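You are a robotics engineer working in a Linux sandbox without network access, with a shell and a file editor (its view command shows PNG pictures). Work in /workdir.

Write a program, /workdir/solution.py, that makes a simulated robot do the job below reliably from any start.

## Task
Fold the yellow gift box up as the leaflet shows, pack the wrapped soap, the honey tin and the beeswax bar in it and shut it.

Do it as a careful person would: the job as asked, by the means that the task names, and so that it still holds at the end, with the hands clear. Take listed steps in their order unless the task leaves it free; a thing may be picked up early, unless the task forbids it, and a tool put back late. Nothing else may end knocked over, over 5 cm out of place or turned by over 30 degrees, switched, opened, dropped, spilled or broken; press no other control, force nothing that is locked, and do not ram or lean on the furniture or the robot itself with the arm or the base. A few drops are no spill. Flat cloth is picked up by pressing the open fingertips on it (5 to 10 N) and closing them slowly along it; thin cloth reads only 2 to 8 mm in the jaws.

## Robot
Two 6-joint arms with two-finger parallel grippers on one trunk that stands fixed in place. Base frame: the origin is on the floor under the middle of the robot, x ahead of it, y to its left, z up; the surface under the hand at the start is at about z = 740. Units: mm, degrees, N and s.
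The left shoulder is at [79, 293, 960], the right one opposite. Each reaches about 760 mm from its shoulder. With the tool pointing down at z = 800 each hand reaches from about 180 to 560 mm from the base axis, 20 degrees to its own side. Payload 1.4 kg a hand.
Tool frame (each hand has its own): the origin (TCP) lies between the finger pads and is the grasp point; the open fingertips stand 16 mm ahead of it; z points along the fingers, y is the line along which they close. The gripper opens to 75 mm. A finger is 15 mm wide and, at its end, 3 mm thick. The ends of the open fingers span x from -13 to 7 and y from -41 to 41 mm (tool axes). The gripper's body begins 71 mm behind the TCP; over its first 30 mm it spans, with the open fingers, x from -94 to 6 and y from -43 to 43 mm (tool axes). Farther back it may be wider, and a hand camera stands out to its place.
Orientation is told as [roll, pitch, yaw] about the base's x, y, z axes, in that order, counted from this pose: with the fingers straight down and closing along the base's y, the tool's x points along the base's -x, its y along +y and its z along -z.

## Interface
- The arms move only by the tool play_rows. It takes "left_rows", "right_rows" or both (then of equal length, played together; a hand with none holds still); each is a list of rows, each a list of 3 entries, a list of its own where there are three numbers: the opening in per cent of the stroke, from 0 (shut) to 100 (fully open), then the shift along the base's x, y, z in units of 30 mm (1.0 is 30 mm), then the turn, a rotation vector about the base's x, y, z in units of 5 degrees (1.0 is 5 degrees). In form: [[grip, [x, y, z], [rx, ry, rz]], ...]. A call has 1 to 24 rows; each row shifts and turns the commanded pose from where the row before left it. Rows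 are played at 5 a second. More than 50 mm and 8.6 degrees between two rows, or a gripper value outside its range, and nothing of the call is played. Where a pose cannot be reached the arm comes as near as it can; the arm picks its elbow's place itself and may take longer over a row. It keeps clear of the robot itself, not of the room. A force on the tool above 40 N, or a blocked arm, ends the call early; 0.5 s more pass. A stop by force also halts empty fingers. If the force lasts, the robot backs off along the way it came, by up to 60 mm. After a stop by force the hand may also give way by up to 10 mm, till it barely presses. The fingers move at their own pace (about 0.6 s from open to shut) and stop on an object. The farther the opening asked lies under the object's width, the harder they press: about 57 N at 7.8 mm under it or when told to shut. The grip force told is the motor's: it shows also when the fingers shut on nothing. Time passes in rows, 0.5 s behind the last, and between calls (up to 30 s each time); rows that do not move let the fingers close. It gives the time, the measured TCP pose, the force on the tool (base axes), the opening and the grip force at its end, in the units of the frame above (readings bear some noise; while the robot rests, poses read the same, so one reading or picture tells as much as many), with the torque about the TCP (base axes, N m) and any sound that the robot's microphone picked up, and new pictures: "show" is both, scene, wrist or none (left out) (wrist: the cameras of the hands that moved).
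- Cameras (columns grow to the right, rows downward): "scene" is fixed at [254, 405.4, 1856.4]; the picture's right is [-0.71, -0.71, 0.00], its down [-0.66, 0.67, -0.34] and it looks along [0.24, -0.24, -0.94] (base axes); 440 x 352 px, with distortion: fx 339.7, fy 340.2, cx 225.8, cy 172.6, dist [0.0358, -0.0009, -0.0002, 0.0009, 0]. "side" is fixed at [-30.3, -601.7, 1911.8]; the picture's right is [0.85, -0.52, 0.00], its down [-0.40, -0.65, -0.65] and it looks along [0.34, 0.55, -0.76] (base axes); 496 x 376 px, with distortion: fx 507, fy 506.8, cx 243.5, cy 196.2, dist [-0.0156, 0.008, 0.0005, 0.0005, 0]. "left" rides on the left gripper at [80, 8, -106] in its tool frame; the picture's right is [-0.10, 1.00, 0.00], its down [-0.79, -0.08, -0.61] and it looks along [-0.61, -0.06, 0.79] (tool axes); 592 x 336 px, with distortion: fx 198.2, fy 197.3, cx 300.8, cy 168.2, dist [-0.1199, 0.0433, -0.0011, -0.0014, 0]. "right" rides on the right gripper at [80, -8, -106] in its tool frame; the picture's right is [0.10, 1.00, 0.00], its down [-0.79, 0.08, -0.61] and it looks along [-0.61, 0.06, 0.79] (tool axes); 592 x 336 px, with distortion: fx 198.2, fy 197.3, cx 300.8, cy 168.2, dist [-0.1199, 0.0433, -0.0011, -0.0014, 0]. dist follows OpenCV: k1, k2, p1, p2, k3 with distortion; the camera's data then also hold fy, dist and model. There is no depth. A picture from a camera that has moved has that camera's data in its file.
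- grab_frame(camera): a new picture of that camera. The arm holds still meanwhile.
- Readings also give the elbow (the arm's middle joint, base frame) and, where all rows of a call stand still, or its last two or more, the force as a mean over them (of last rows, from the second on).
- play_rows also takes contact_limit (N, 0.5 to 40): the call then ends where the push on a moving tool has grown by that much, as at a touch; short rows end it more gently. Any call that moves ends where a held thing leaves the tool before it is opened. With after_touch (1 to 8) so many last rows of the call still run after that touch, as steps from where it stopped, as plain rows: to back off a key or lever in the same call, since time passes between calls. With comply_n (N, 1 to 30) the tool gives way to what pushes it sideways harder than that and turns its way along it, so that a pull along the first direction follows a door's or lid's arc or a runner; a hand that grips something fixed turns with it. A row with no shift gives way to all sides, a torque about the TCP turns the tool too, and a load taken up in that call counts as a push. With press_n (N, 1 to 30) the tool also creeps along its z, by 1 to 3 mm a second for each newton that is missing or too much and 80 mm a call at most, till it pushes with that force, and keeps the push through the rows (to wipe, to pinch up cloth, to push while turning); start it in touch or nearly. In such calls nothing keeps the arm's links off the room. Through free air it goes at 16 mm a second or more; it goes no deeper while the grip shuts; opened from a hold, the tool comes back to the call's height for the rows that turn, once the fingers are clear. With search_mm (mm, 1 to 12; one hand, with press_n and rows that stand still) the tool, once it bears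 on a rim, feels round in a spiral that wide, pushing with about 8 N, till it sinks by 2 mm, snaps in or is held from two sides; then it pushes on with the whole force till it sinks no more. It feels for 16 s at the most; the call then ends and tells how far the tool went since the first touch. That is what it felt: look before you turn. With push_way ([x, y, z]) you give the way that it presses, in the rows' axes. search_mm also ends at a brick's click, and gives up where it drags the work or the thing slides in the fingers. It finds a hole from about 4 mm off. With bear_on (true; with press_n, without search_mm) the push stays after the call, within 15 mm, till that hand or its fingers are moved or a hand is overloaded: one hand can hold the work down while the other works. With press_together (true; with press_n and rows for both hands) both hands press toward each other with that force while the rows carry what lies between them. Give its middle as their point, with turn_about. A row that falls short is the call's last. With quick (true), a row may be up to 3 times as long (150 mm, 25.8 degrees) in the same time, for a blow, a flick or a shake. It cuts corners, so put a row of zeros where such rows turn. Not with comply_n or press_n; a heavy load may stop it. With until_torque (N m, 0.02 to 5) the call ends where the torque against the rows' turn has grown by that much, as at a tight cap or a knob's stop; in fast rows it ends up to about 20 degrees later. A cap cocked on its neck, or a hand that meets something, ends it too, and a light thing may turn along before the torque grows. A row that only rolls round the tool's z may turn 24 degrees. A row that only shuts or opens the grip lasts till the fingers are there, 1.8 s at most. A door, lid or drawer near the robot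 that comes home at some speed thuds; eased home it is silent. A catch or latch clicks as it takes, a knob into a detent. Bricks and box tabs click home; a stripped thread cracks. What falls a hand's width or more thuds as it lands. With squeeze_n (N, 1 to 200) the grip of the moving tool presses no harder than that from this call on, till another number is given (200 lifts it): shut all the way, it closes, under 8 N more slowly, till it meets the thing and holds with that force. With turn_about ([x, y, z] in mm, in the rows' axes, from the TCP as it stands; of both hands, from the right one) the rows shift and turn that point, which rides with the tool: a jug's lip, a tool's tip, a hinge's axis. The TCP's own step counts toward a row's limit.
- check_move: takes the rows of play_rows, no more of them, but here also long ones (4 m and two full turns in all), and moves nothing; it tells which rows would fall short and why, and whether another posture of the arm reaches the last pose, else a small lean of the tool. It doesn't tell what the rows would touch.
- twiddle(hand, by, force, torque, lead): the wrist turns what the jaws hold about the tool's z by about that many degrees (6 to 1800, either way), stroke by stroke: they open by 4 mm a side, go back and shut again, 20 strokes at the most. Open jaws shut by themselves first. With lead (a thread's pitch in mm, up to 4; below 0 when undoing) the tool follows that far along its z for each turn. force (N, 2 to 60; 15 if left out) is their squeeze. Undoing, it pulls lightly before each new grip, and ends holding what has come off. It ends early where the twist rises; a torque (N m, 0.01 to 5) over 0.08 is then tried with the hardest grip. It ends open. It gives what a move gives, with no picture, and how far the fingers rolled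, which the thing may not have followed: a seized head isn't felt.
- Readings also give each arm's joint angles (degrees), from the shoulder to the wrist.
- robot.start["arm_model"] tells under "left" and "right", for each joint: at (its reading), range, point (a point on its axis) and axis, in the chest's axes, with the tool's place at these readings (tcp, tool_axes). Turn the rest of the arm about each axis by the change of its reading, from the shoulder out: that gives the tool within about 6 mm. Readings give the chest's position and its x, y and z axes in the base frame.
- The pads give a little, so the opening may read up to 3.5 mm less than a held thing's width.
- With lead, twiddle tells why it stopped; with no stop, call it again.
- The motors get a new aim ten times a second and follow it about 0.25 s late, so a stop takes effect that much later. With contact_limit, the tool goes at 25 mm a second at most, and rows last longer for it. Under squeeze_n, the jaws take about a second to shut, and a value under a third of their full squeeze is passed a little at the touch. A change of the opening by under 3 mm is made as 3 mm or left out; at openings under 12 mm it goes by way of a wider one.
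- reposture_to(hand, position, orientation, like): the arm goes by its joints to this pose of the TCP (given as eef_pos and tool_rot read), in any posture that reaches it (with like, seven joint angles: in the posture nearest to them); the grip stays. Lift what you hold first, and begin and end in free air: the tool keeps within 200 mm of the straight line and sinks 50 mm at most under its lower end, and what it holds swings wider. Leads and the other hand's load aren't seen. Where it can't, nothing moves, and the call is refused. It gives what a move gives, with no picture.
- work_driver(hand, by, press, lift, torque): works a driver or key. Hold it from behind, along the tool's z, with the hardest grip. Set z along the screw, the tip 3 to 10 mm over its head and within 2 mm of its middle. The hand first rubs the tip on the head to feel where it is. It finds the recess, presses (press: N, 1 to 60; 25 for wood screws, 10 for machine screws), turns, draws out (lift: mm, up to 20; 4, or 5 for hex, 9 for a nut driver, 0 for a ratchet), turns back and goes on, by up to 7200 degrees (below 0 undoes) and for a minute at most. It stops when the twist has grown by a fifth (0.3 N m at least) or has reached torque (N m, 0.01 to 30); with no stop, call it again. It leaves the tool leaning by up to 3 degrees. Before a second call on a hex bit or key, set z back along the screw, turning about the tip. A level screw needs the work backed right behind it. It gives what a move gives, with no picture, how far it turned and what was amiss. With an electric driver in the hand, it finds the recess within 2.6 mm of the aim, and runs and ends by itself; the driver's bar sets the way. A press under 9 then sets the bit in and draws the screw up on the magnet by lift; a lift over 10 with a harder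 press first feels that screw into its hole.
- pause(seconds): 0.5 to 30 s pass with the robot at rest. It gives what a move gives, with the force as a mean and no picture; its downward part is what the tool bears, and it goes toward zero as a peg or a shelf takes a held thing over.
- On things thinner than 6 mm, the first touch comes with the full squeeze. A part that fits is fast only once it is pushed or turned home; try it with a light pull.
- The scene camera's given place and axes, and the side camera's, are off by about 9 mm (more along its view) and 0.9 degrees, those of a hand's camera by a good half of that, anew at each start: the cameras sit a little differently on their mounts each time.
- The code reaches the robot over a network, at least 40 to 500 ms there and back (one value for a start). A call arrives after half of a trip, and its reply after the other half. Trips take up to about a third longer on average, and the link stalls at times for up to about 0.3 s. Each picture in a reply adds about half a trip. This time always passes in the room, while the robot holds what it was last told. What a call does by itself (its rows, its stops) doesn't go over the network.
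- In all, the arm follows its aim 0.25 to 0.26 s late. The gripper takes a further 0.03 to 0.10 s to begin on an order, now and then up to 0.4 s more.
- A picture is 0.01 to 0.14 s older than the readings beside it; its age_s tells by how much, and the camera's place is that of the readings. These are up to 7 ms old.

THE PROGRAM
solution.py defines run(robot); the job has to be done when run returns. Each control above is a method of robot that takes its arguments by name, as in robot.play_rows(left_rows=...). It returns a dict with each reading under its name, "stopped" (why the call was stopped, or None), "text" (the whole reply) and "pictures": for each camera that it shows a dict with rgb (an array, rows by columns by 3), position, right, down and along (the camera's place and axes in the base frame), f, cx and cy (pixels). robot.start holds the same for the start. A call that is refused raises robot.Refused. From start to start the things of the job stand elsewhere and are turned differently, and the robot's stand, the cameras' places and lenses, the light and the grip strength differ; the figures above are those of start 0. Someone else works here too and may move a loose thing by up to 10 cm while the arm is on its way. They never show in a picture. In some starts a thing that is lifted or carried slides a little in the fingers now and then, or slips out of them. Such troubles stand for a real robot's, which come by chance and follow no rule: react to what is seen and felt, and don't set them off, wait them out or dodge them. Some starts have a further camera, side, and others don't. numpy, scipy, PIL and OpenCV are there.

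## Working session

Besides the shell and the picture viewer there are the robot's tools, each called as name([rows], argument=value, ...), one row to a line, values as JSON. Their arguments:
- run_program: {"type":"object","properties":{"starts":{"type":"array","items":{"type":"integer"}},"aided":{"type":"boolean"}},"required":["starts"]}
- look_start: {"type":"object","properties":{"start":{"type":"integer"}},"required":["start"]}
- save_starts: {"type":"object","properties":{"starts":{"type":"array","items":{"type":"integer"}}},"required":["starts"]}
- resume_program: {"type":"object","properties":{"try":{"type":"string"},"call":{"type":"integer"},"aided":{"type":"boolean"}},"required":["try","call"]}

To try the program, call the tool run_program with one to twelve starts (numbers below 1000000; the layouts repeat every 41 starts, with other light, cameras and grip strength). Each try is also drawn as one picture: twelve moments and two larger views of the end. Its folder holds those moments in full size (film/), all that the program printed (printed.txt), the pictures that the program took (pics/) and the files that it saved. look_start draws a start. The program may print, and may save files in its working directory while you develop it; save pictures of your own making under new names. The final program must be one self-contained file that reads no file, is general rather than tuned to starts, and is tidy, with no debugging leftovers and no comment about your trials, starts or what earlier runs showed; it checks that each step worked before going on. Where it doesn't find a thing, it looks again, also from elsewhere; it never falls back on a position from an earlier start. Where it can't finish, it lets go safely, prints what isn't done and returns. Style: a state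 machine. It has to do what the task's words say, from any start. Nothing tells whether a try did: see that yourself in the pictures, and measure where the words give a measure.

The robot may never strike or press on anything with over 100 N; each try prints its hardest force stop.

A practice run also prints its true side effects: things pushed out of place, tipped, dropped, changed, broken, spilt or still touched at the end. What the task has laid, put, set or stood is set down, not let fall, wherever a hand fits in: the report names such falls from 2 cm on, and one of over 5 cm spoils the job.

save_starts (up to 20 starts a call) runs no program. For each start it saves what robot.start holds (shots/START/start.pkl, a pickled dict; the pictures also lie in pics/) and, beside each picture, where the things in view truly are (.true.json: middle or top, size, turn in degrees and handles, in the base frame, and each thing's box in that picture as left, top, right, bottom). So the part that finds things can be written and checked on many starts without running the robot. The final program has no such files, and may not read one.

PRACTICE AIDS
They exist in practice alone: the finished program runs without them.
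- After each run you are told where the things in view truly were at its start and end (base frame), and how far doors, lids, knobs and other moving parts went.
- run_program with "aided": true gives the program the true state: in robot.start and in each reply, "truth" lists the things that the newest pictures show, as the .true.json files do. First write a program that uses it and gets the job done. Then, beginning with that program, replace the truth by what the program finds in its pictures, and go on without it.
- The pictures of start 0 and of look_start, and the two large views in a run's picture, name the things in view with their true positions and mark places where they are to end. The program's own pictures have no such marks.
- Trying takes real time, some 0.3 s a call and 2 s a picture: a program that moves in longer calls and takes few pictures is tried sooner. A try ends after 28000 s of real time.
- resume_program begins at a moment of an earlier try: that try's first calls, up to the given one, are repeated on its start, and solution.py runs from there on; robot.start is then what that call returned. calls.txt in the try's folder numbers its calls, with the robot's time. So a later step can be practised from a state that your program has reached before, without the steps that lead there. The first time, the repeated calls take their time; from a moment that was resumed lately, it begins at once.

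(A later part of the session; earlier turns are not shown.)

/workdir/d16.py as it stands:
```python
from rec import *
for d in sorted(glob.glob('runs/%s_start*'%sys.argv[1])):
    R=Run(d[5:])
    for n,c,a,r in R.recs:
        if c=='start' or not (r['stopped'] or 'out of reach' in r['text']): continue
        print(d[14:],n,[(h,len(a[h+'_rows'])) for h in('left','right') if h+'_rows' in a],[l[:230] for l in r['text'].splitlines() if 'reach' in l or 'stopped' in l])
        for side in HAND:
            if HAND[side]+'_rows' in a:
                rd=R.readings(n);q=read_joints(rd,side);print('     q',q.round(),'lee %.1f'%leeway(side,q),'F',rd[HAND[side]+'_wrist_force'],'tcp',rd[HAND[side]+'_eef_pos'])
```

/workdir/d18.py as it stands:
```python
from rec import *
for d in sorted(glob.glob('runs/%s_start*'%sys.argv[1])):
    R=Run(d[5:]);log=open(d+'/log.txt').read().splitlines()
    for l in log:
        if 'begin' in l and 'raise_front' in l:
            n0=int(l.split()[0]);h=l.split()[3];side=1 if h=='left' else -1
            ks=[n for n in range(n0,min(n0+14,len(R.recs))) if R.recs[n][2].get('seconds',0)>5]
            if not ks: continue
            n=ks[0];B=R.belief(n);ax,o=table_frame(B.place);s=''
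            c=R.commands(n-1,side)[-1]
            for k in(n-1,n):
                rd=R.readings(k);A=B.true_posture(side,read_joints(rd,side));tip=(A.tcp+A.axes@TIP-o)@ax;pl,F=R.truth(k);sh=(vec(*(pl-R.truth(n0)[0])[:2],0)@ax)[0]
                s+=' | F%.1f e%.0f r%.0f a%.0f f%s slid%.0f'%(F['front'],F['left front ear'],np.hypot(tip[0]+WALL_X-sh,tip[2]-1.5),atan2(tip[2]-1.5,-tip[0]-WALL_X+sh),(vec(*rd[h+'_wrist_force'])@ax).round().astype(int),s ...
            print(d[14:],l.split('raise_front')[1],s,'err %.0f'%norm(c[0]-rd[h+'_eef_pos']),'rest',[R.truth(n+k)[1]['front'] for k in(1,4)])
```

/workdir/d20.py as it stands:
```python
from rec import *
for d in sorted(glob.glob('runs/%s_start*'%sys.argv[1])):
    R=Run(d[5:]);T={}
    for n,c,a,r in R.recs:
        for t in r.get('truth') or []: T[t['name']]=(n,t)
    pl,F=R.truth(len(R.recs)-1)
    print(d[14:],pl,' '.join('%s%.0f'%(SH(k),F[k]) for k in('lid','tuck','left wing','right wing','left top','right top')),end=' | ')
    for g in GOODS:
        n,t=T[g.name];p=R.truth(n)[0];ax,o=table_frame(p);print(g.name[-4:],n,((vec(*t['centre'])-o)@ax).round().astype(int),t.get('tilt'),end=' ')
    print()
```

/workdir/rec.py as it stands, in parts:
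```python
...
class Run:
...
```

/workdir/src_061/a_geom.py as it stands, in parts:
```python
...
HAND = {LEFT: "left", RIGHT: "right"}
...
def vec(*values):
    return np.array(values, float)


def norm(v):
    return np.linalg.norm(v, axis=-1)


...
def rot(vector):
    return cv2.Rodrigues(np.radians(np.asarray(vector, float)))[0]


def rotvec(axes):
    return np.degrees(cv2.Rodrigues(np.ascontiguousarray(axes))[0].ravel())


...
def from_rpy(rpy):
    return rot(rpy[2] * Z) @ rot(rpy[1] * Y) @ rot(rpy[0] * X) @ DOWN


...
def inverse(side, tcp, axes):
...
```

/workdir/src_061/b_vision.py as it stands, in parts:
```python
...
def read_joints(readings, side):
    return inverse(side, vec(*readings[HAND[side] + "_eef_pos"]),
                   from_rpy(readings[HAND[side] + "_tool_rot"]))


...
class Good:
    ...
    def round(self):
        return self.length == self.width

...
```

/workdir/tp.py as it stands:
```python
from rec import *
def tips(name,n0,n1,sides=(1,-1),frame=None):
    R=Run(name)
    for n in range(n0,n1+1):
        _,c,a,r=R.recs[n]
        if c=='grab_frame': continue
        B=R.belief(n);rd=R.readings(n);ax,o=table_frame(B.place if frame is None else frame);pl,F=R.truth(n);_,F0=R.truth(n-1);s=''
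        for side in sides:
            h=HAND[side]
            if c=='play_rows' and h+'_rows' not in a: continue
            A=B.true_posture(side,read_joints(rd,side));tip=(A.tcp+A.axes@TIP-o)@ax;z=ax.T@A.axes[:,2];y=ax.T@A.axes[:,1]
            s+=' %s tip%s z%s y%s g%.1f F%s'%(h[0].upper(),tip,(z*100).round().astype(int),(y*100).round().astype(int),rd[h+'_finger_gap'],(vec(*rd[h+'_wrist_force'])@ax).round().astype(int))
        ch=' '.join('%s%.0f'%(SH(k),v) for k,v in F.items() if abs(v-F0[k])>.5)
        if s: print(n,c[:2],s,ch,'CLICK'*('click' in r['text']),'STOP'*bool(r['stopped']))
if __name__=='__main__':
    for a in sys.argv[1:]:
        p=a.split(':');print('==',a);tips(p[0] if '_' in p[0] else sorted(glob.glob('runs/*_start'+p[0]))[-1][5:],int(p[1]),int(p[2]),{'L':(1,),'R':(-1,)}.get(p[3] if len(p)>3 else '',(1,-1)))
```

```bash
cd /workdir && python d18.py 061; for s in 16 28 37; do grep -n -A8 "RAISE_FRONT" runs/061_start$s/log.txt | head -24 | cut -c1-170; done
```

```text
1  [25, 70, -20]  | F143.9 e-19 r52 a139 f[-6 -1 11] slid18 | F146.0 e-26 r52 a141 f[-4  0 10] slid18 err 43 rest [86.4, 86.4]
12  [25, 70, -20]  | F145.0 e-22 r53 a144 f[-7 -1 12] slid7 | F146.0 e-26 r53 a144 f[-5 -1 10] slid7 err 36 rest [86.5, 86.5]
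13  [25, 70, -20]  | F146.6 e-26 r60 a144 f[-4  0 12] slid9 | F147.8 e-30 r60 a145 f[-3  2 10] slid9 err 41 rest [87.6, 87.6]
16  [16, 70, 35]  | F19.8 e0 r65 a169 f[2 0 0] slid11 | F19.8 e0 r65 a169 f[-1  0  1] slid11 err 3 rest [19.8, 19.8]
16  [25, 70, 35]  | F147.7 e-28 r60 a146 f[-2  1 11] slid1 | F148.2 e-32 r60 a147 f[-7 -1 11] slid1 err 39 rest [87.9, 87.9]
26  [25, 70, 35]  | F143.2 e-17 r53 a145 f[-11  -4  10] slid11 | F144.2 e-21 r53 a146 f[-6 -2 11] slid11 err 45 rest [85.3, 85.3]
28  [25, 70, 35]  | F13.5 e0 r63 a176 f[ 2 -1  0] slid3 | F13.5 e0 r63 a177 f[-1  0  1] slid3 err 3 rest [13.5, 13.5]
28  [25, -100, 35]  | F143.3 e-17 r54 a145 f[-6 -1 11] slid8 | F144.6 e-22 r54 a146 f[-6 -1 10] slid8 err 41 rest [85.5, 85.5]
29  [16, 70, 35]  | F145.8 e-24 r59 a145 f[-3  2 10] slid8 | F147.0 e-28 r58 a146 f[-4  0 10] slid8 err 39 rest [87.1, 87.1]
30  [25, 70, 35]  | F139.6 e-9 r44 a143 f[-8  0 10] slid19 | F139.9 e-10 r44 a143 f[-7 -1 10] slid19 err 35 rest [82.6, 82.6]
37  [25, 70, 35]  | F1.0 e0 r51 a-2 f[-14   2   6] slid58 | F1.0 e0 r51 a-1 f[-11   2   5] slid58 err 64 rest [16.1, 16.0]
37  [25, -100, 35]  | F145.9 e-24 r57 a145 f[-6 -1 11] slid2 | F147.5 e-29 r57 a147 f[-5  1 11] slid2 err 34 rest [87.4, 87.4]
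38  [25, 70, 35]  | F143.6 e-18 r52 a144 f[-2  3 11] slid13 | F145.0 e-23 r51 a145 f[-5 -1 10] slid13 err 36 rest [85.8, 85.7]
5  [25, 70, 35]  | F143.0 e-16 r52 a143 f[-5 -1 11] slid12 | F144.0 e-20 r52 a144 f[-4  0 10] slid12 err 37 rest [85.2, 85.2]
15: 65 120.0 RAISE_FRONT  at [412. 195.  -4.]  | true F18
16- 66 125.9   begin right press [33, 25, 16]
17- 69 130.3   look [-1] dplace [10.3 -0.4 -0. ] 
18- 70 133.3   begin left raise_front [16, 70, 35]
19- 73 134.3   look [1] dplace [ 9.3 -1.6 -0.2] 
20- 83 158.9   look [1] dplace [ 9.3 -1.8  0.3] F 23/20 Lfe -9/0 Rfe -11/0
21: 83 158.9 RAISE_FRONT  at [421. 196. -10.]  | true F20
22- 84 161.4   begin right press [33, 25, 16]
23- 87 162.4   look [-1] dplace [ 9.8 -1.5  0.2] Lfe -6/0 Rfe -11/0
24- 88 165.5   begin left raise_front [25, 70, 35]
25- 91 166.6   look [1] dplace [10.2 -1.   0.1] Rfe -11/0
26-102 192.3   look [1] dplace [10.7 -1.1 -0.4] F 90/88 Lfe -6/-15
27-102 192.3 RAISE_BACK  at [424. 197. -10.]  | true F88 Lfe-15 Rfe-15
28-102 192.3   begin left grip_front [45, 0, -1]
29-105 195.1   look [1] dplace [10.9 -1.2 -0.4] Lfe -3/-15
20: 85 169.7 RAISE_FRONT  at [447.  64.   4.]  | true F11
21- 86 175.2   begin right press [33, 25, 16]
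22- 89 178.9   look [-1] dplace [ 3.3 -2.7 -0.2] 
23- 90 182.1   begin left raise_front [25, 70, 35]
24- 93 183.2   look [1] dplace [ 3.2 -2.7 -0.3] 
25-105 210.2   look [1] dplace [ 3.3 -3.3  0.6] F 13/14 Lfe -9/0 Rfe -9/0
26:105 210.2 RAISE_FRONT  at [449.  64.   2.]  | true F14
27-107 217.0   begin left press [33, 25, 16]
28-110 219.9   look [1] dplace [ 3.4 -3.   0.6] Lfe -8/0 Rfe -6/0
29-111 223.1   begin right raise_front [25, -100, 35]
30-114 224.2   look [-1] dplace [ 3.7 -2.6  0.5] Lfe -7/0 Rfe -5/0
31-126 251.3   look [-1] dplace [ 2.5 -1.8 -0.2] F 89/86
32-126 251.3 RAISE_BACK  at [457.  62.   6.]  | true F86 Lfe-9 Rfe-9
33-126 251.3   begin left grip_front [50, -30, 1]
34-130 258.0   look [1] dplace [ 2.6 -1.9 -0.2] 
15: 65 123.7 RAISE_FRONT  at [444.  91.   1.]  | true F11
16- 66 128.9   begin right press [33, 25, 16]
17- 69 132.7   look [-1] dplace [ 0.6 -9.4  0. ] 
18- 70 135.6   begin left raise_front [25, 70, 35]
19- 73 136.6   look [1] dplace [ 0.6 -9.4 -0.1] 
20- 83 161.2   fit FAILED ['scene', 'side', 'left'] 95/500 chi 12
21- 83 161.2   look [1] dplace [  0.1 -10.8   0. ] F 12/16 Rfe -9/0 Lfe -8/0
22: 83 161.2 RAISE_FRONT  at [492.  90. -25.]  | true F16
23- 85 169.2   begin right press [33, 25, 16]
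24- 88 170.8   look [-1] dplace [  0.1 -10.5   0. ] Rfe -8/0 Lfe -7/0
25- 89 173.7   begin left raise_front [25, -100, 35]
26- 92 174.7   look [1] dplace [-0.2 -9.4 -0.1] Rfe -7/0 Lfe -7/0
27-102 199.2   look [1] dplace [-1.3 -8.5  0.1] F 89/87
28-102 199.2 RAISE_BACK  at [493.  91. -26.]  | true F87 Rfe-13 Lfe-13
29-102 199.2   begin left grip_front [45, 0, -1]
30-106 206.8   look [1] dplace [-1.1 -8.7  0.1] 
```

```bash
cd /workdir && python tp.py 061_start16:70:80:L 061_start16:88:96:L 061_start28:90:99:L 061_start37:70:80:L 061_start37:89:96:L 061_start5:68:80:L 061_start38:66:80:L | cut -c1-160; ls runs/061_start16/pics | sed -n 1,200p | tr '\n' ' ' | cut -c1-1200
```

```text
== 061_start16:70:80:L
71 pl  L tip[-141.4   34.6   82.1] z[ 27 -25 -93] y[-89  31 -34] g0.0 F[ 3  1 -1]   
74 pl  L tip[-137.6   34.8   12.3] z[ 27 -25 -93] y[-89  30 -34] g0.0 F[0 2 3]   
75 pl  L tip[ 2.8 37.7 47.1] z[  4 -24 -97] y[-94  33 -12] g0.0 F[-5  0  1] F20  
77 pl  L tip[23.4 55.1 13.7] z[  7 -14 -99] y[-94  33 -11] g0.0 F[2 0 0]   
78 pa  L tip[23.4 55.5 13.5] z[  7 -15 -99] y[-94  32 -11] g0.0 F[-1  0  1]   
79 pl  L tip[-99.9  34.9 110. ] z[  0 -26 -97] y[-94  34  -9] g0.0 F[ 5  1 -1]   
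== 061_start16:88:96:L
89 pl  L tip[-139.5   35.1   87.5] z[ 41 -24 -88] y[-84  29 -47] g0.0 F[-1 -3  1]   
92 pl  L tip[-136.1   36.7   17.2] z[ 40 -24 -88] y[-84  29 -46] g0.0 F[0 0 3]   
93 pl  L tip[-135.5   35.3   16.4] z[ 41 -24 -88] y[-84  29 -47] g0.0 F[-1 -1  2]   
94 pl  L tip[-9.9 34.7 47.4] z[ -1 -25 -97] y[-94  34  -8] g0.0 F[-7  0  3] F134  
96 pl  L tip[-0.5 36.  34.7] z[ -2 -23 -97] y[-94  33  -6] g0.0 F[-2  1 11] F148 Lfe-28 Rfe-28  
== 061_start28:90:99:L
91 pl  L tip[-143.9   34.4   74.9] z[ 41 -23 -88] y[-84  29 -46] g0.0 F[1 0 1]   
94 pl  L tip[-139.    33.3    4.8] z[ 41 -23 -88] y[-84  28 -46] g0.0 F[0 0 4]   
95 pl  L tip[-140.3   35.6    3.1] z[ 40 -23 -88] y[-84  29 -46] g0.0 F[ 1  0 -4]   
96 pl  L tip[-138.2   35.1    6.7] z[ 41 -24 -88] y[-84  28 -47] g0.0 F[ 0 -2 -4]   
97 pl  L tip[ 2.6 39.7 48. ] z[  4 -25 -97] y[-94  32 -12] g0.0 F[-3  1  2] F14  
99 pl  L tip[14.  63.4  5.7] z[  5 -14 -99] y[-95  30  -9] g0.0 F[ 2 -1  0]   
== 061_start37:70:80:L
71 pl  L tip[-140.8   34.4   75.7] z[ 42 -24 -88] y[-84  28 -47] g0.0 F[2 0 0]   
74 pl  L tip[-138.8   34.8    4.2] z[ 41 -24 -88] y[-84  29 -47] g0.0 F[ 0 -2 -1]   
75 pl  L tip[-63.5  49.8  43.9] z[-20 -20 -96] y[-93  35  12] g0.0 F[-17   3   6] F38  
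77 pl  L tip[-44.6  68.6   0. ] z[-16 -10 -98] y[-93  34  12] g0.0 F[-14   2   6] F1  
78 pa  L tip[-44.6  68.6   0.2] z[-16 -10 -98] y[-93  34  12] g0.0 F[-11   2   5]   
79 pl  L tip[-98.8  34.1 108.6] z[  0 -26 -97] y[-94  33  -9] g0.0 F[ 6  0 -1] F16  
== 061_start37:89:96:L
90 pl  L tip[-142.    33.5   77.3] z[ 41 -24 -88] y[ 89 -12  45] g0.0 F[1 2 0]   
93 pl  L tip[-138.9   34.6    5.8] z[ 41 -24 -88] y[ 89 -12  44] g0.0 F[-2  0  2]   
94 pl  L tip[-15.4  34.4  48.1] z[ -2 -26 -97] y[ 99 -17   3] g0.0 F[-8 -1  0] F128  
96 pl  L tip[-2.8 34.2 33.8] z[ -1 -25 -97] y[ 98 -17   3] g0.0 F[-6 -1 11] F146 Lfe-24 Rfe-24  
== 061_start5:68:80:L
68 pl  L tip[-141.9   35.    82.5] z[ 41 -23 -88] y[-84  28 -47] g0.0 F[ 0 -2 -1]   
73 pl  L tip[-141.6   35.5   82.1] z[ 41 -23 -88] y[-84  28 -47] g0.0 F[ 1  0 -1]   
76 pl  L tip[-138.7   35.6   11.8] z[ 41 -23 -88] y[-84  29 -47] g0.0 F[-1  0  3]   
77 pl  L tip[-13.3  33.6  49.9] z[ -1 -27 -96] y[-94  33  -8] g0.0 F[-7 -4  2] F119  
79 pl  L tip[ 2.3 37.5 32.5] z[  0 -24 -97] y[-94  33  -8] g0.0 F[-5 -1 11] F143 Lfe-16 Rfe-16  
80 pa  L tip[ 2.8 37.5 32. ] z[  0 -24 -97] y[-94  33  -8] g0.0 F[-4  0 10] F144 Lfe-20 Rfe-20  
== 061_start38:66:80:L
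66 pl  L tip[-140.3   35.2   83.8] z[ 41 -23 -88] y[-84  28 -46] g0.0 F[ 0 -1  1]   
71 pl  L tip[-140.2   35.4   83.9] z[ 41 -23 -88] y[-84  28 -46] g0.0 F[ 0  0 -1]   
74 pl  L tip[-137.6   34.1   13.6] z[ 41 -24 -88] y[-84  28 -46] g0.0 F[-1  1  3]   
75 pl  L tip[-137.6   35.4   11.3] z[ 41 -24 -88] y[-84  28 -46] g0.0 F[ 0 -1  2]   
76 pl  L tip[-10.9  37.8  48.3] z[  0 -26 -97] y[-94  33  -9] g0.0 F[-7 -4  4] F122  
78 pl  L tip[ 2.9 39.4 31.9] z[  0 -25 -97] y[-94  33  -9] g0.0 F[-2  3 11] F144 Lfe-18 Rfe-18  
79 pa  L tip[ 3.5 39.4 30.9] z[  1 -25 -97] y[-94  33  -9] g0.0 F[-5 -1 10] F145 Lfe-23 Rfe-23  
80 pl  L tip[-99.6  34.6 109.7] z[  0 -26 -97] y[-94  33  -9] g0.0 F[ 4  2 -1] F86 Lfe-9 Rfe-9  
000_left.json 000_left.png 000_right.json 000_right.png 000_scene.json 000_scene.png 000_side.json 000_side.png 003_scene.json 003_scene.png 004_side.json 004_side.png 006_scene.json 006_scene.png 007_left.json 007_left.png 009_scene.json 009_scene.png 010_left.json 010_left.png 012_scene.json 012_scene.png 013_left.json 013_left.png 015_scene.json 015_scene.png 016_left.json 016_left.png 018_scene.json 018_scene.png 019_left.json 019_left.png 021_scene.json 021_scene.png 022_left.json 022_left.png 026_scene.json 026_scene.png 027_right.json 027_right.png 029_scene.json 029_scene.png 030_right.json 030_right.png 032_scene.json 032_scene.png 033_right.json 033_right.png 035_scene.json 035_scene.png 036_right.json 036_right.png 038_scene.json 038_scene.png 039_right.json 039_right.png 041_scene.json 041_scene.png 042_right.json 042_right.png 046_scene.json 046_scene.png 047_side.json 047_side.png 050_scene.json 050_scene.png 051_left.json 051_left.png 056_scene.json 056_scene.png 057_scene.json 057_scene.png 058_side.json 058_side.png 059_left.json 059_left.png 062_scene.json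 062_scene.png 063_left.json 063_left.png 076_scene.json 076_scene.png 077_right.json 077_right.png 080_scene.
```

```bash
cd /workdir && grep -n "WALL_X\b.*=\|RIM *=\|^WALL_X\|^CARD\|STIFFNESS *=" src/a_geom.py src/b_vision.py | head; cat > d23.py <<'E'
from rec import *
P=[];S=[]
for d in sorted(glob.glob('runs/05[89]_start*')+glob.glob('runs/06*_start*')):
    R=Run(d[5:]);cmd={}
    for n,c,a,r in R.recs:
        for side,h in HAND.items():
            if c=='start': cmd[h]=(vec(*r[h+'_eef_pos']),from_rpy(r[h+'_tool_rot']));continue
            if c=='play_rows' and h+'_rows' in a:
                rows=a[h+'_rows'];blk=r['stopped'] and 'blocked' in r['stopped']
                if blk:
                    import re;k=int(re.search(r'row (\d+)',r['stopped']).group(1));nr=len(rows);rows=rows[:k]
                p,A=cmd[h]
                for g,s,w in rows: p=p+30*vec(*s);A=rot(5*vec(*w))@A
                cmd[h]=p,A
                e=norm(p-r[h+'_eef_pos']);ea=norm(rotvec(A@from_rpy(r[h+'_tool_rot']).T));f=norm(vec(*r[h+'_wrist_force']))
                if e>55:
                    dq=inverse(side,p,A)-read_joints(r,side)
                    if blk: S.append((d[5:],n,h,round(e),round(ea),k,nr,dq))
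                    elif not r['stopped']: P.append((e,ea,f,d[5:],n,dq))
        if c!='start' and (r['stopped'] or 'out of reach' in r['text'] or c=='reposture_to'):
            for h in HAND.values():
                if r['stopped'] or h+'_rows' in a or a.get('hand')==h: cmd[h]=(vec(*r[h+'_eef_pos']),from_rpy(r[h+'_tool_rot']))
for s in S: print(*s)
print()
for p in sorted(P,key=lambda p:-p[0])[:14]: print('%.0f %.0f f%.0f'%p[:3],*p[3:])
print()
for p in sorted(P,key=lambda p:-p[1])[:14]: print('%.0f %.0f f%.0f'%p[:3],*p[3:])
for j in range(6):
    p=max(P,key=lambda p:abs(p[5][j]));print(j,'%.0f %.0f f%.0f'%p[:3],*p[3:])
E
python d23.py
```

```text
src/a_geom.py:118:STIFFNESS = vec(80, 80, 80, 12, 10, 10)
src/a_geom.py:237:CARD = 3.0
src/a_geom.py:238:WALL_X, WALL_Y, RIM = 51.5, 88.3, 73.0
058_start11 109 right 130 19 11 11 [ 0.1  5.4  3.  10.9 -2.1  1.8]
058_start11 123 right 132 20 11 11 [ 0.2  5.4  3.2 10.8 -2.3  1.7]
058_start11 137 right 133 20 11 11 [ 0.3  5.4  3.5 10.7 -2.5  1.7]
058_start13 112 right 131 20 11 11 [-0.   5.1  2.8 12.1 -1.   2. ]
058_start13 126 right 131 20 11 11 [-0.1  5.4  2.7 11.6 -0.4  1.9]
058_start16 70 right 128 20 10 10 [ 0.2  6.6  2.5 10.  -7.2  2.6]
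058_start16 84 right 129 19 10 10 [ 0.3  6.1  4.   8.7 -7.6  2.4]
058_start16 108 right 130 20 10 10 [ 0.4  6.   3.4  9.6 -6.6  2.3]
058_start16 484 left 105 21 2 2 [-0.3  3.5  2.6 14.   0.3  2.2]
058_start26 62 right 129 19 11 11 [ 0.3  5.4  2.8 11.1 -2.2  1.6]
058_start26 76 right 131 20 11 11 [ 0.2  5.4  3.1 10.9 -2.3  1.6]
058_start26 90 right 129 19 11 11 [ 0.2  5.8  2.6 10.5 -2.2  1.8]
058_start26 104 right 130 19 11 11 [ 0.2  5.6  2.7 10.7 -2.2  1.7]
058_start29 59 right 129 19 11 11 [ 0.2  5.6  3.5  9.7 -3.3  2.1]
058_start29 73 right 131 20 11 11 [ 0.4  5.7  3.  11.  -3.6  2. ]
058_start3 71 right 130 20 11 11 [-0.2  5.2  3.  11.4 -1.6  2.2]
058_start3 85 right 131 19 11 11 [-0.   5.6  3.2 10.4 -1.6  1.8]
058_start3 99 right 130 20 11 11 [-0.1  5.6  2.4 11.7 -1.9  1.8]
058_start3 113 right 130 20 11 11 [-0.1  5.4  2.9 11.4 -2.1  1.9]
058_start30 235 left 118 23 5 5 [-0.   4.3  4.1 14.3 -0.2 -0.7]
059_start7 61 right 115 16 12 12 [ 0.2  4.9  2.3  9.1 -2.1  1.7]
059_start7 76 right 117 17 12 12 [ 0.3  4.9  2.4  9.4 -1.9  1.8]
059_start7 109 right 116 17 12 12 [ 0.3  4.5  2.9  9.  -1.8  1.7]
061_start7 61 right 107 15 11 11 [ 0.2  4.8  1.6  8.8 -1.8  1.8]
061_start7 76 right 109 16 11 11 [ 0.3  4.1  3.   8.5 -1.9  1.7]
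061_start7 91 right 108 15 11 11 [ 0.2  4.3  2.5  8.5 -2.   1.7]
061_start7 106 right 108 16 11 11 [ 0.2  4.5  2.2  8.8 -1.7  1.7]

154 23 f29 059_start26 267 [-1.2  9.9  5.8  6.7 -8.3  3.1]
154 23 f29 059_start26 266 [-1.2  9.8  5.9  6.5 -8.3  3. ]
141 20 f27 059_start26 265 [-1.3  9.5  5.1  4.2 -8.7  2.8]
134 19 f32 059_start26 251 [ -1.9  10.    4.9  -0.3 -12.1   0.2]
134 19 f32 059_start26 252 [ -1.9  10.    4.7  -0.1 -12.2   0.3]
123 18 f29 059_start26 245 [ -1.7   9.    4.3  -0.4 -12.1   1.8]
122 17 f29 059_start26 250 [-1.2  9.1  4.5  0.4 -9.7  0.2]
120 17 f16 058_start16 122 [ 0.1  6.1  3.1  7.8 -5.4  1.8]
119 18 f16 058_start29 97 [ 0.1  5.6  2.5  9.5 -3.2  1.8]
118 22 f15 059_start30 295 [-1.8  5.9  3.3 10.9 -6.6 -1.3]
118 18 f15 058_start0 72 [ 0.   5.8  3.5  8.6 -6.1  2.5]
118 18 f16 058_start25 134 [ 0.2  6.4  3.6  7.4 -7.9  2.1]
117 19 f16 059_start26 283 [-1.5  6.   4.1  6.9 -9.2  1.7]
117 18 f18 058_start25 114 [ 0.   6.7  2.9  7.4 -8.7  2.4]

60 35 f1 059_start29 127 [  9.1 -38.1  31.  -25.5 -13.  -14.9]
63 34 f1 059_start29 57 [  8.7 -38.2  31.6 -25.4 -12.7 -14.5]
62 33 f1 059_start29 105 [  8.9 -37.8  31.  -24.7 -12.1 -14.8]
64 33 f1 059_start29 81 [  9.  -37.7  30.9 -24.4 -11.8 -14.9]
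69 25 f2 059_start39 55 [  0.  -32.3  30.5 -23.2   0.3   0.4]
69 24 f2 059_start39 77 [  0.2 -32.2  30.7 -22.6  -0.4   0.1]
154 23 f29 059_start26 267 [-1.2  9.9  5.8  6.7 -8.3  3.1]
154 23 f29 059_start26 266 [-1.2  9.8  5.9  6.5 -8.3  3. ]
118 22 f15 059_start30 295 [-1.8  5.9  3.3 10.9 -6.6 -1.3]
141 20 f27 059_start26 265 [-1.3  9.5  5.1  4.2 -8.7  2.8]
105 20 f25 058_start29 273 [-0.2  6.4  3.8  9.7 -3.1  0.5]
134 19 f32 059_start26 252 [ -1.9  10.    4.7  -0.1 -12.2   0.3]
134 19 f32 059_start26 251 [ -1.9  10.    4.9  -0.3 -12.1   0.2]
116 19 f15 058_start8 63 [-0.1  5.8  3.1  9.6 -6.4  2.5]
0 60 35 f1 059_start29 127 [  9.1 -38.1  31.  -25.5 -13.  -14.9]
1 63 34 f1 059_start29 57 [  8.7 -38.2  31.6 -25.4 -12.7 -14.5]
2 63 34 f1 059_start29 57 [  8.7 -38.2  31.6 -25.4 -12.7 -14.5]
3 60 35 f1 059_start29 127 [  9.1 -38.1  31.  -25.5 -13.  -14.9]
4 60 35 f1 059_start29 127 [  9.1 -38.1  31.  -25.5 -13.  -14.9]
5 60 35 f1 059_start29 127 [  9.1 -38.1  31.  -25.5 -13.  -14.9]
```

```bash
cd /workdir && python d16.py 2>&1 | grep -v blocked | cut -c1-260 | tail -30; grep -n -A40 "SHUT_LID" runs/061_start13/log.txt | cut -c1-200 | head -60
```

```text
Traceback (most recent call last):
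  File "/workdir/d16.py", line 2, in <module>
    for d in sorted(glob.glob('runs/%s_start*'%sys.argv[1])):
                                               ~~~~~~~~^^^
IndexError: list index out of range
98:392 584.7 SHUT_LID  at [540.  43.  41.] {'r': 'wall'} | true Ri104 Rt77 Ro90 Rbe90 Rfe90 Rw95 B91 F90 Lid-12 Tk75 Lfe90 Lo90 Lt84 Li95 Lbe90 Lw96
99-393 586.7   begin left shut_lid []
100-396 589.1   look [1] dplace [-0.6 -3.5 -0.4] 
101-410 611.5 TROUBLE a move was cut short: stopped in row 2 (left hand): the held thing left the tool; the commanded pose is now the measured one ['shut_lid', 'follow', 'follow', 'flush', 'play']
102-420 623.6   look [1, -1] dplace [-1.3 -2.8 -0.2] Rw 96/95 Lid 59/56 Tk 114/110 Lw 102/96
103-420 623.6 PRESS_LID  at [535.  48.  41.]  | true Ri103 Rt76 Ro90 Rbe90 Rfe90 Rw95 B91 F90 Lid56 Tk110 Lfe90 Lo90 Lt84 Li95 Lbe90 Lw96
104-420 623.6   begin left press_lid []
105-423 630.0   look [1] dplace [-1.7 -3.2 -0.2] Lw 102/96
106-423 630.0 TROUBLE the left hand cannot reach that far ['press_lid', 'follow', 'follow', 'between']
107-433 639.7   look [1, -1] dplace [-2.  -3.2 -0.6] Rw 96/95 Lid 39/58 Tk 79/109 Lw 102/96
108:433 639.7 SHUT_LID  at [534.  48.  40.]  | true Ri103 Rt76 Ro90 Rbe90 Rfe90 Rw95 B91 F90 Lid58 Tk109 Lfe90 Lo90 Lt84 Li95 Lbe90 Lw96
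109-433 639.7   begin right grip_wall [52]
110-436 646.0   look [-1] dplace [-2.2 -3.7 -0.4] Lw 102/96
111-439 651.3 TROUBLE the right fingers are 0.0 mm apart, not 4 to 14 ['shut_lid', 'lid_station', 'station', 'bring', 'hold', 'follow', 'follow', 'verify']
112-449 660.4   fit ok ['scene', 'side', 'left', 'right'] 679/705 chi 28
113-449 660.4   look [1, -1] dplace [-1.9 -3.1 -0.4] Rw 97/95 Lid 35/35 Tk 90/82 Lw -9/96
114-449 660.4 FOLD_WING 1 at [548.  65.  50.]  | true Ri102 Rt77 Ro90 Rbe90 Rfe90 Rw95 B90 F90 Lid35 Tk82 Lfe90 Lo90 Lt84 Li95 Lbe90 Lw96
115-449 660.4   begin right grip_wall [52]
116-452 665.9   look [-1] dplace [-1.9 -3.  -0.3] Tk 87/82 Lw -8/96
117-456 671.8   begin left fold_wing []
118-459 675.8   fit FAILED ['scene', 'left'] 64/472 chi 1
119-459 675.8 FOLD_WING 1 at [571.  94.  51.] {'r': 'wall'} | true Ri104 Rt76 Ro90 Rbe90 Rfe90 Rw95 B90 F89 Lid38 Tk104 Lfe90 Lo90 Lt84 Li95 Lbe90 Lw96
120-460 677.4   begin left fold_wing []
121-463 678.4   look [1] dplace [-0.6 -2.2  0.1] Ri 99/104 Tk 90/104 Lw -8/96
122-479 697.9   fit ok ['scene', 'side', 'left'] 504/508 chi 47
123-479 697.9   look [1] dplace [-0.7 -0.8  0.6] Ri 99/104 Tk 95/104 Lw 96/96
124:479 697.9 SHUT_LID  at [587.  84.  48.] {'r': 'wall'} | true Ri104 Rt76 Ro90 Rbe90 Rfe90 Rw95 B90 F89 Lid38 Tk104 Lfe90 Lo90 Lt84 Li95 Lbe90 Lw96
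125-480 700.0   begin left shut_lid []
126-483 702.0   look [1] dplace [-0.8 -1.2  0.3] Ri 99/104 Tk 96/104
127-503 729.5   look [1] dplace [-0.2 -3.6  1.3] Ri 99/104 Rt 81/76 Lid 75/74 Tk 96/103
128-503 729.5 PRESS_LID  at [589.  87.  44.]  | true Ri104 Rt76 Ro90 Rbe90 Rfe90 Rw96 B91 F89 Lid74 Tk103 Lfe90 Lo90 Lt84 Li95 Lbe90 Lw96
129-503 729.5   begin left press_lid []
130-506 734.5   look [1] dplace [-0.7 -3.6  1.1] Rt 81/76
131-506 734.5 TROUBLE the left hand cannot reach that far ['press_lid', 'follow', 'follow', 'between']
```

```bash
cd /workdir && sed -n 225,338p src/a_geom.py; grep -n "berth\|^WAX\|^SOAP\|^TIN\|^GOODS\|BOARD_SIZE =" src/b_vision.py; cat d22.py; python d22.py 061; python d20.py 061
```

```text
def lifted(q, height):
    """The posture q with the hand raised and drawn in a little."""
    forearm = q[1] + q[2] - ELBOW_BEND
    shoulder, elbow = elbow_angles(UPPER_ARM * sin(q[1]) + FOREARM * sin(forearm) - 0.35 * height,
                                   UPPER_ARM * cos(q[1]) + FOREARM * cos(forearm) + height)
    return np.clip(vec(q[0], shoulder, elbow, q[1:4].sum() - shoulder - elbow, q[4], q[5]),
                   LOWEST + 4, HIGHEST - 4)


# ------------------------------------------------------------------------------------ the box

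CARD = 3.0
WALL_X, WALL_Y, RIM = 51.5, 88.3, 73.0
SIDE = {LEFT: "left ", RIGHT: "right "}


class Panel:
    """A panel of the flat blank, hinged to its parent along a line through `pivot`."""

    def __init__(self, parent, pivot, outward, outline):
        self.parent, self.pivot, self.hinge = parent, vec(*pivot, 0), np.cross(vec(*outward, 0), Z)
        corners = np.c_[outline, np.zeros(len(outline))]
        if np.cross(corners, np.roll(corners, -1, 0))[:, 2].sum() < 0:
            corners = corners[::-1]
        rim, edge, normals = [], [], []
        for a, b in zip(corners, np.roll(corners, -1, 0)):
            length = norm(b - a)
            rim += list(np.linspace(a, b, math.ceil(length / 14), endpoint=False))
            for s in np.arange(3, length - 2, 6):
                edge.append(a + (b - a) * s / length)
                normals.append(np.cross(b - a, Z) / length)
        self.rim, self.edge, self.normals = np.array(rim), np.array(edge), np.array(normals)
        self.bounds = ConvexHull(corners[:, :2]).equations
        spans = [np.arange(low + 7, high, 14) for low, high in zip(corners.min(0)[:2], corners.max(0)[:2])]
        grid = np.array(list(itertools.product(*spans, [0]))).reshape(-1, 3)
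        self.cloud = np.vstack([self.rim, grid[self.covers(grid)]])

    def covers(self, points):
        return (points[:, :2] @ self.bounds[:, :2].T + self.bounds[:, 2]).max(1) < 0


def cut_blank():
    def both(half):
        return half + [(x, -y) for x, y in half[::-1]]

    panels = {
        "floor": Panel(None, (0, 0), (1, 0), both([(-WALL_X, WALL_Y), (WALL_X, WALL_Y)])),
        "front": Panel("floor", (-WALL_X, 0), (-1, 0),
                       both([(-WALL_X, 84.9), (-125, 84.9), (-125, 10), (-116, 4)])),
        "back": Panel("floor", (WALL_X, 0), (1, 0), both([(WALL_X, 84.9), (124.7, 84.9)])),
        "lid": Panel("back", (124.7, 0), (1, 0), both([(124.7, 77), (224, 77)])),
        "tuck": Panel("lid", (224, 0), (1, 0), both([(224, 73.5), (277, 71), (287, 63), (291, 52)])),
    }
    ear = [(53.5, 84.9), (53.5, 126), (58, 132), (106, 132), (121.8, 108), (122.5, 84.9)]
    wing = [(127, 77), (127, 86), (137, 111), (153, 130), (168, 140.5), (186, 141.5), (193, 140),
            (214, 80), (215, 77)]
    for side, prefix in SIDE.items():
        for name, parent, hinge, outline in (
                ("front ear", "front", 84.9, [(-x, y) for x, y in ear]),
                ("back ear", "back", 84.9, ear),
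                ("wing", "lid", 77, wing),
                ("outer", "floor", WALL_Y, [(-52.5, WALL_Y), (52.5, WALL_Y), (52.5, 161.4), (-52.5, 161.4)]),
                ("top", prefix + "outer", 161.4, [(-52.5, 161.4), (52.5, 161.4), (52.5, 168.1), (-52.5, 168.1)]),
                ("inner", prefix + "top", 168.1, [(-48.3, 168.1), (48.3, 168.1), (46, 240), (-46, 240)])):
            panels[prefix + name] = Panel(parent, (0, side * hinge), (0, side),
                                          [(x, side * y) for x, y in outline])
    return panels


PANELS = cut_blank()
FOLDS = [name for name in PANELS if name != "floor"]


def lineage(name):
    """The folds that carry a panel, from its own down to the floor."""
    return [] if name == "floor" else [name] + lineage(PANELS[name].parent)


def panel_frame(folds, name):
    """Turn and shift that take a panel from the flat blank to its place in the box's frame."""
    axes, shift = np.eye(3), np.zeros(3)
    for fold in lineage(name):
        panel = PANELS[fold]
        turn = rot(panel.hinge * folds.get(fold, 0))
        axes, shift = turn @ axes, turn @ (shift - panel.pivot) + panel.pivot
    return axes, shift + CARD / 2 * Z


def on_panel(folds, name, x, y, inward=0):
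    axes, shift = panel_frame(folds, name)
    return axes @ vec(x, y, inward) + shift


def panel_normal(folds, name):
    return panel_frame(folds, name)[0][:, 2]


def panel_points(folds, part):
    """For each panel its `rim` or `cloud` points in the box's frame."""
    frames = ((getattr(panel, part), *panel_frame(folds, name)) for name, panel in PANELS.items())
    return [points @ axes.T + shift for points, axes, shift in frames]


def hidden(folds, eye, points):
    """Which points the card hides from an eye, all in the box's frame."""
    result = np.zeros(len(points), bool)
    for name, panel in PANELS.items():
        axes, shift = panel_frame(folds, name)
        start, ends = (eye - shift) @ axes, (points - shift) @ axes
        beyond = ends[:, 2] * np.sign(start[2]) < -CARD
        share = start[2] / np.where(beyond, start[2] - ends[:, 2], 1)
        result |= beyond & panel.covers(start + (ends - start) * share[:, None])
    return result
361:    berth: tuple
373:SOAP = Good("wrapped soap", 78, 48, 17, (4, -21, CARD))
374:WAX = Good("beeswax bar", 75, 34, 16, (4, 29, CARD))
375:TIN = Good("honey tin", 56, 56, 18, (4, -16, CARD + SOAP.height))
376:GOODS = (SOAP, WAX, TIN)
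377:BOARD_SIZE = vec(130, 280, 8)
from rec import *
# where each good truly sits in the hand (along its length), after the grip and before the release
for d in sorted(glob.glob('runs/%s_start*'%sys.argv[1])):
    R=Run(d[5:]);T={};s='';last=None
    for n,c,a,r in R.recs:
        for t in r.get('truth') or []: T[t['name']]=t
        if c!='play_rows' or 'right_rows' not in a: continue
        g=r['right_finger_gap'];good=[G for G in GOODS if abs(g-G.width+.5)<2 and r['right_gripper_force']>15]
        if good:
            G=good[0];B=R.belief(n);A=B.true_posture(-1,read_joints(R.readings(n),-1));tip=A.tcp+A.axes@TIP
            u=A.axes[:,2]*vec(1,1,0);u/=norm(u)+1e-9;t=T[G.name];e=(vec(*t['centre'])-tip)@u;pl=R.truth(n)[0];ax,o=table_frame(B.place)
            new=(G.name[-4:],e,t.get('tilt'),((tip-o)@ax)[0],(vec(*(B.place-pl)[:2],0)@ax)[0])
            if not last: s+=' | %s %.0f'%new[:2]
            last=new
        elif last: s+='>%.0f t%s x%.0f db%.0f'%last[1:];last=None
    print(d[14:],s)
1  |  bar -15>-18 t1 x13 db4 | soap -16>-18 t0 x10 db1 |  tin -10>-18 t0 x15 db0
12  |  bar -8>-3 t0 x12 db-10 | soap -17>-15 t0 x118 db-8 | soap -9>-9 t1 x112 db-8 | soap -9>-10 t0 x8 db-7 |  tin -12>-4 t0 x11 db-9
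13  |  bar -5>-8 t0 x10 db-6 | soap -9>-9 t0 x9 db-8 |  tin -8>-6 t0 x13 db-7
16  |  bar -18>-20 t2 x13 db5 | soap -23>-22 t3 x12 db7 |  tin -10>-17 t0 x10 db8
26  |  bar -18>-17 t2 x-3 db-13 |  bar -5>-10 t1 x8 db4 | soap -7>-12 t1 x10 db3 |  tin -10>-9 t1 x-29 db3 |  tin -4>-9 t1 x12 db3
28  |  bar -12>-13 t1 x9 db1 | soap -24>-19 t1 x38 db-2 | soap -6>-12 t1 x9 db-3 |  tin -8>-12 t1 x9 db-2
29  |  bar -12>-17 t0 x9 db6 | soap -13>-16 t1 x12 db1 |  tin -11>-16 t0 x12 db2
30  |  bar -4>-4 t0 x13 db-4 | soap -11>-11 t0 x-88 db-4 | soap -10>-10 t0 x9 db-4 |  tin -6>-5 t1 x12 db-5
37  |  bar -14>-8 t1 x11 db-4 | soap -27>-14 t0 x-109 db-4 | soap -3>-3 t0 x-113 db-4 | soap -4>-8 t1 x10 db-5 |  tin -16>-7 t0 x11 db-5
38  |  bar -13>-18 t1 x7 db10 | soap -25>-30 t0 x-32 db10 | soap -20>-19 t0 x10 db7 |  tin -16>-19 t0 x10 db7
5  |  bar -6>-15 t1 x10 db5 | soap -10>-17 t0 x9 db5 |  tin -6>-14 t1 x14 db5
7 
1 [492. 160.  59.] Lid91 Tk88 Lw98 Rw95 Lt82 Rt76 | soap 431 [ -8 -19  11] 0  bar 429 [-1 34 11] 0  tin 431 [ -3 -13  29] 0 
12 [528.  42.  39.] Lid75 Tk102 Lw96 Rw94 Lt81 Rt85 | soap 498 [ -8 -22  11] 0  bar 466 [-3 32 11] 0  tin 472 [ -2 -17  29] 0 
13 [589.  91.  43.] Lid79 Tk99 Lw96 Rw96 Lt84 Rt76 | soap 505 [ -9 -19  11] 0  bar 481 [ 1 43 11] 0  tin 505 [ -6 -11  29] 0 
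16 [529. 155.  58.] Lid91 Tk88 Lw96 Rw96 Lt83 Rt78 | soap 449 [ -5 -22  11] 0  bar 448 [ 1 32 11] 0  tin 449 [  1 -18  29] 0 
26 [520. 105.  50.] Lid91 Tk88 Lw96 Rw95 Lt83 Rt81 | soap 445 [  0 -21  11] 0  bar 444 [ 4 33 11] 0  tin 445 [  6 -16  29] 0 
28 [502.  47.  38.] Lid91 Tk88 Lw96 Rw94 Lt82 Rt76 | soap 486 [ -6 -21  11] 0  bar 485 [ 7 35 11] 0  tin 486 [ -2 -17  29] 0 
29 [513. 100.  49.] Lid91 Tk88 Lw93 Rw93 Lt83 Rt80 | soap 414 [ -3 -19  11] 0  bar 412 [ 0 32 11] 0  tin 414 [ -1 -16  29] 0 
30 [564. 126.  49.] Lid91 Tk88 Lw95 Rw94 Lt82 Rt78 | soap 428 [ -7 -19  11] 0  bar 427 [ 2 33 11] 0  tin 428 [  0 -15  29] 0 
37 [501. 114.  49.] Lid91 Tk88 Lw94 Rw94 Lt83 Rt80 | soap 482 [ -4 -20  11] 0  bar 481 [-3 33 11] 0  tin 482 [ -1 -16  29] 0 
38 [473. 120.  50.] Lid91 Tk88 Lw94 Rw93 Lt81 Rt78 | soap 447 [ -1 -22  11] 0  bar 445 [ 1 32 11] 0  tin 447 [  1 -17  29] 0 
5 [516.  32.  40.] Lid91 Tk88 Lw95 Rw95 Lt86 Rt81 | soap 430 [ -4 -22  11] 0  bar 429 [ 2 31 11] 0  tin 430 [  4 -15  29] 0 
7 [464. 348. -10.] Lid0 Tk0 Lw0 Rw0 Lt-0 Rt0 | soap 106 [ 149 -380   16] 0  bar 106 [ 237 -384   16] 0  tin 106 [ 327 -387   17] 0 
```

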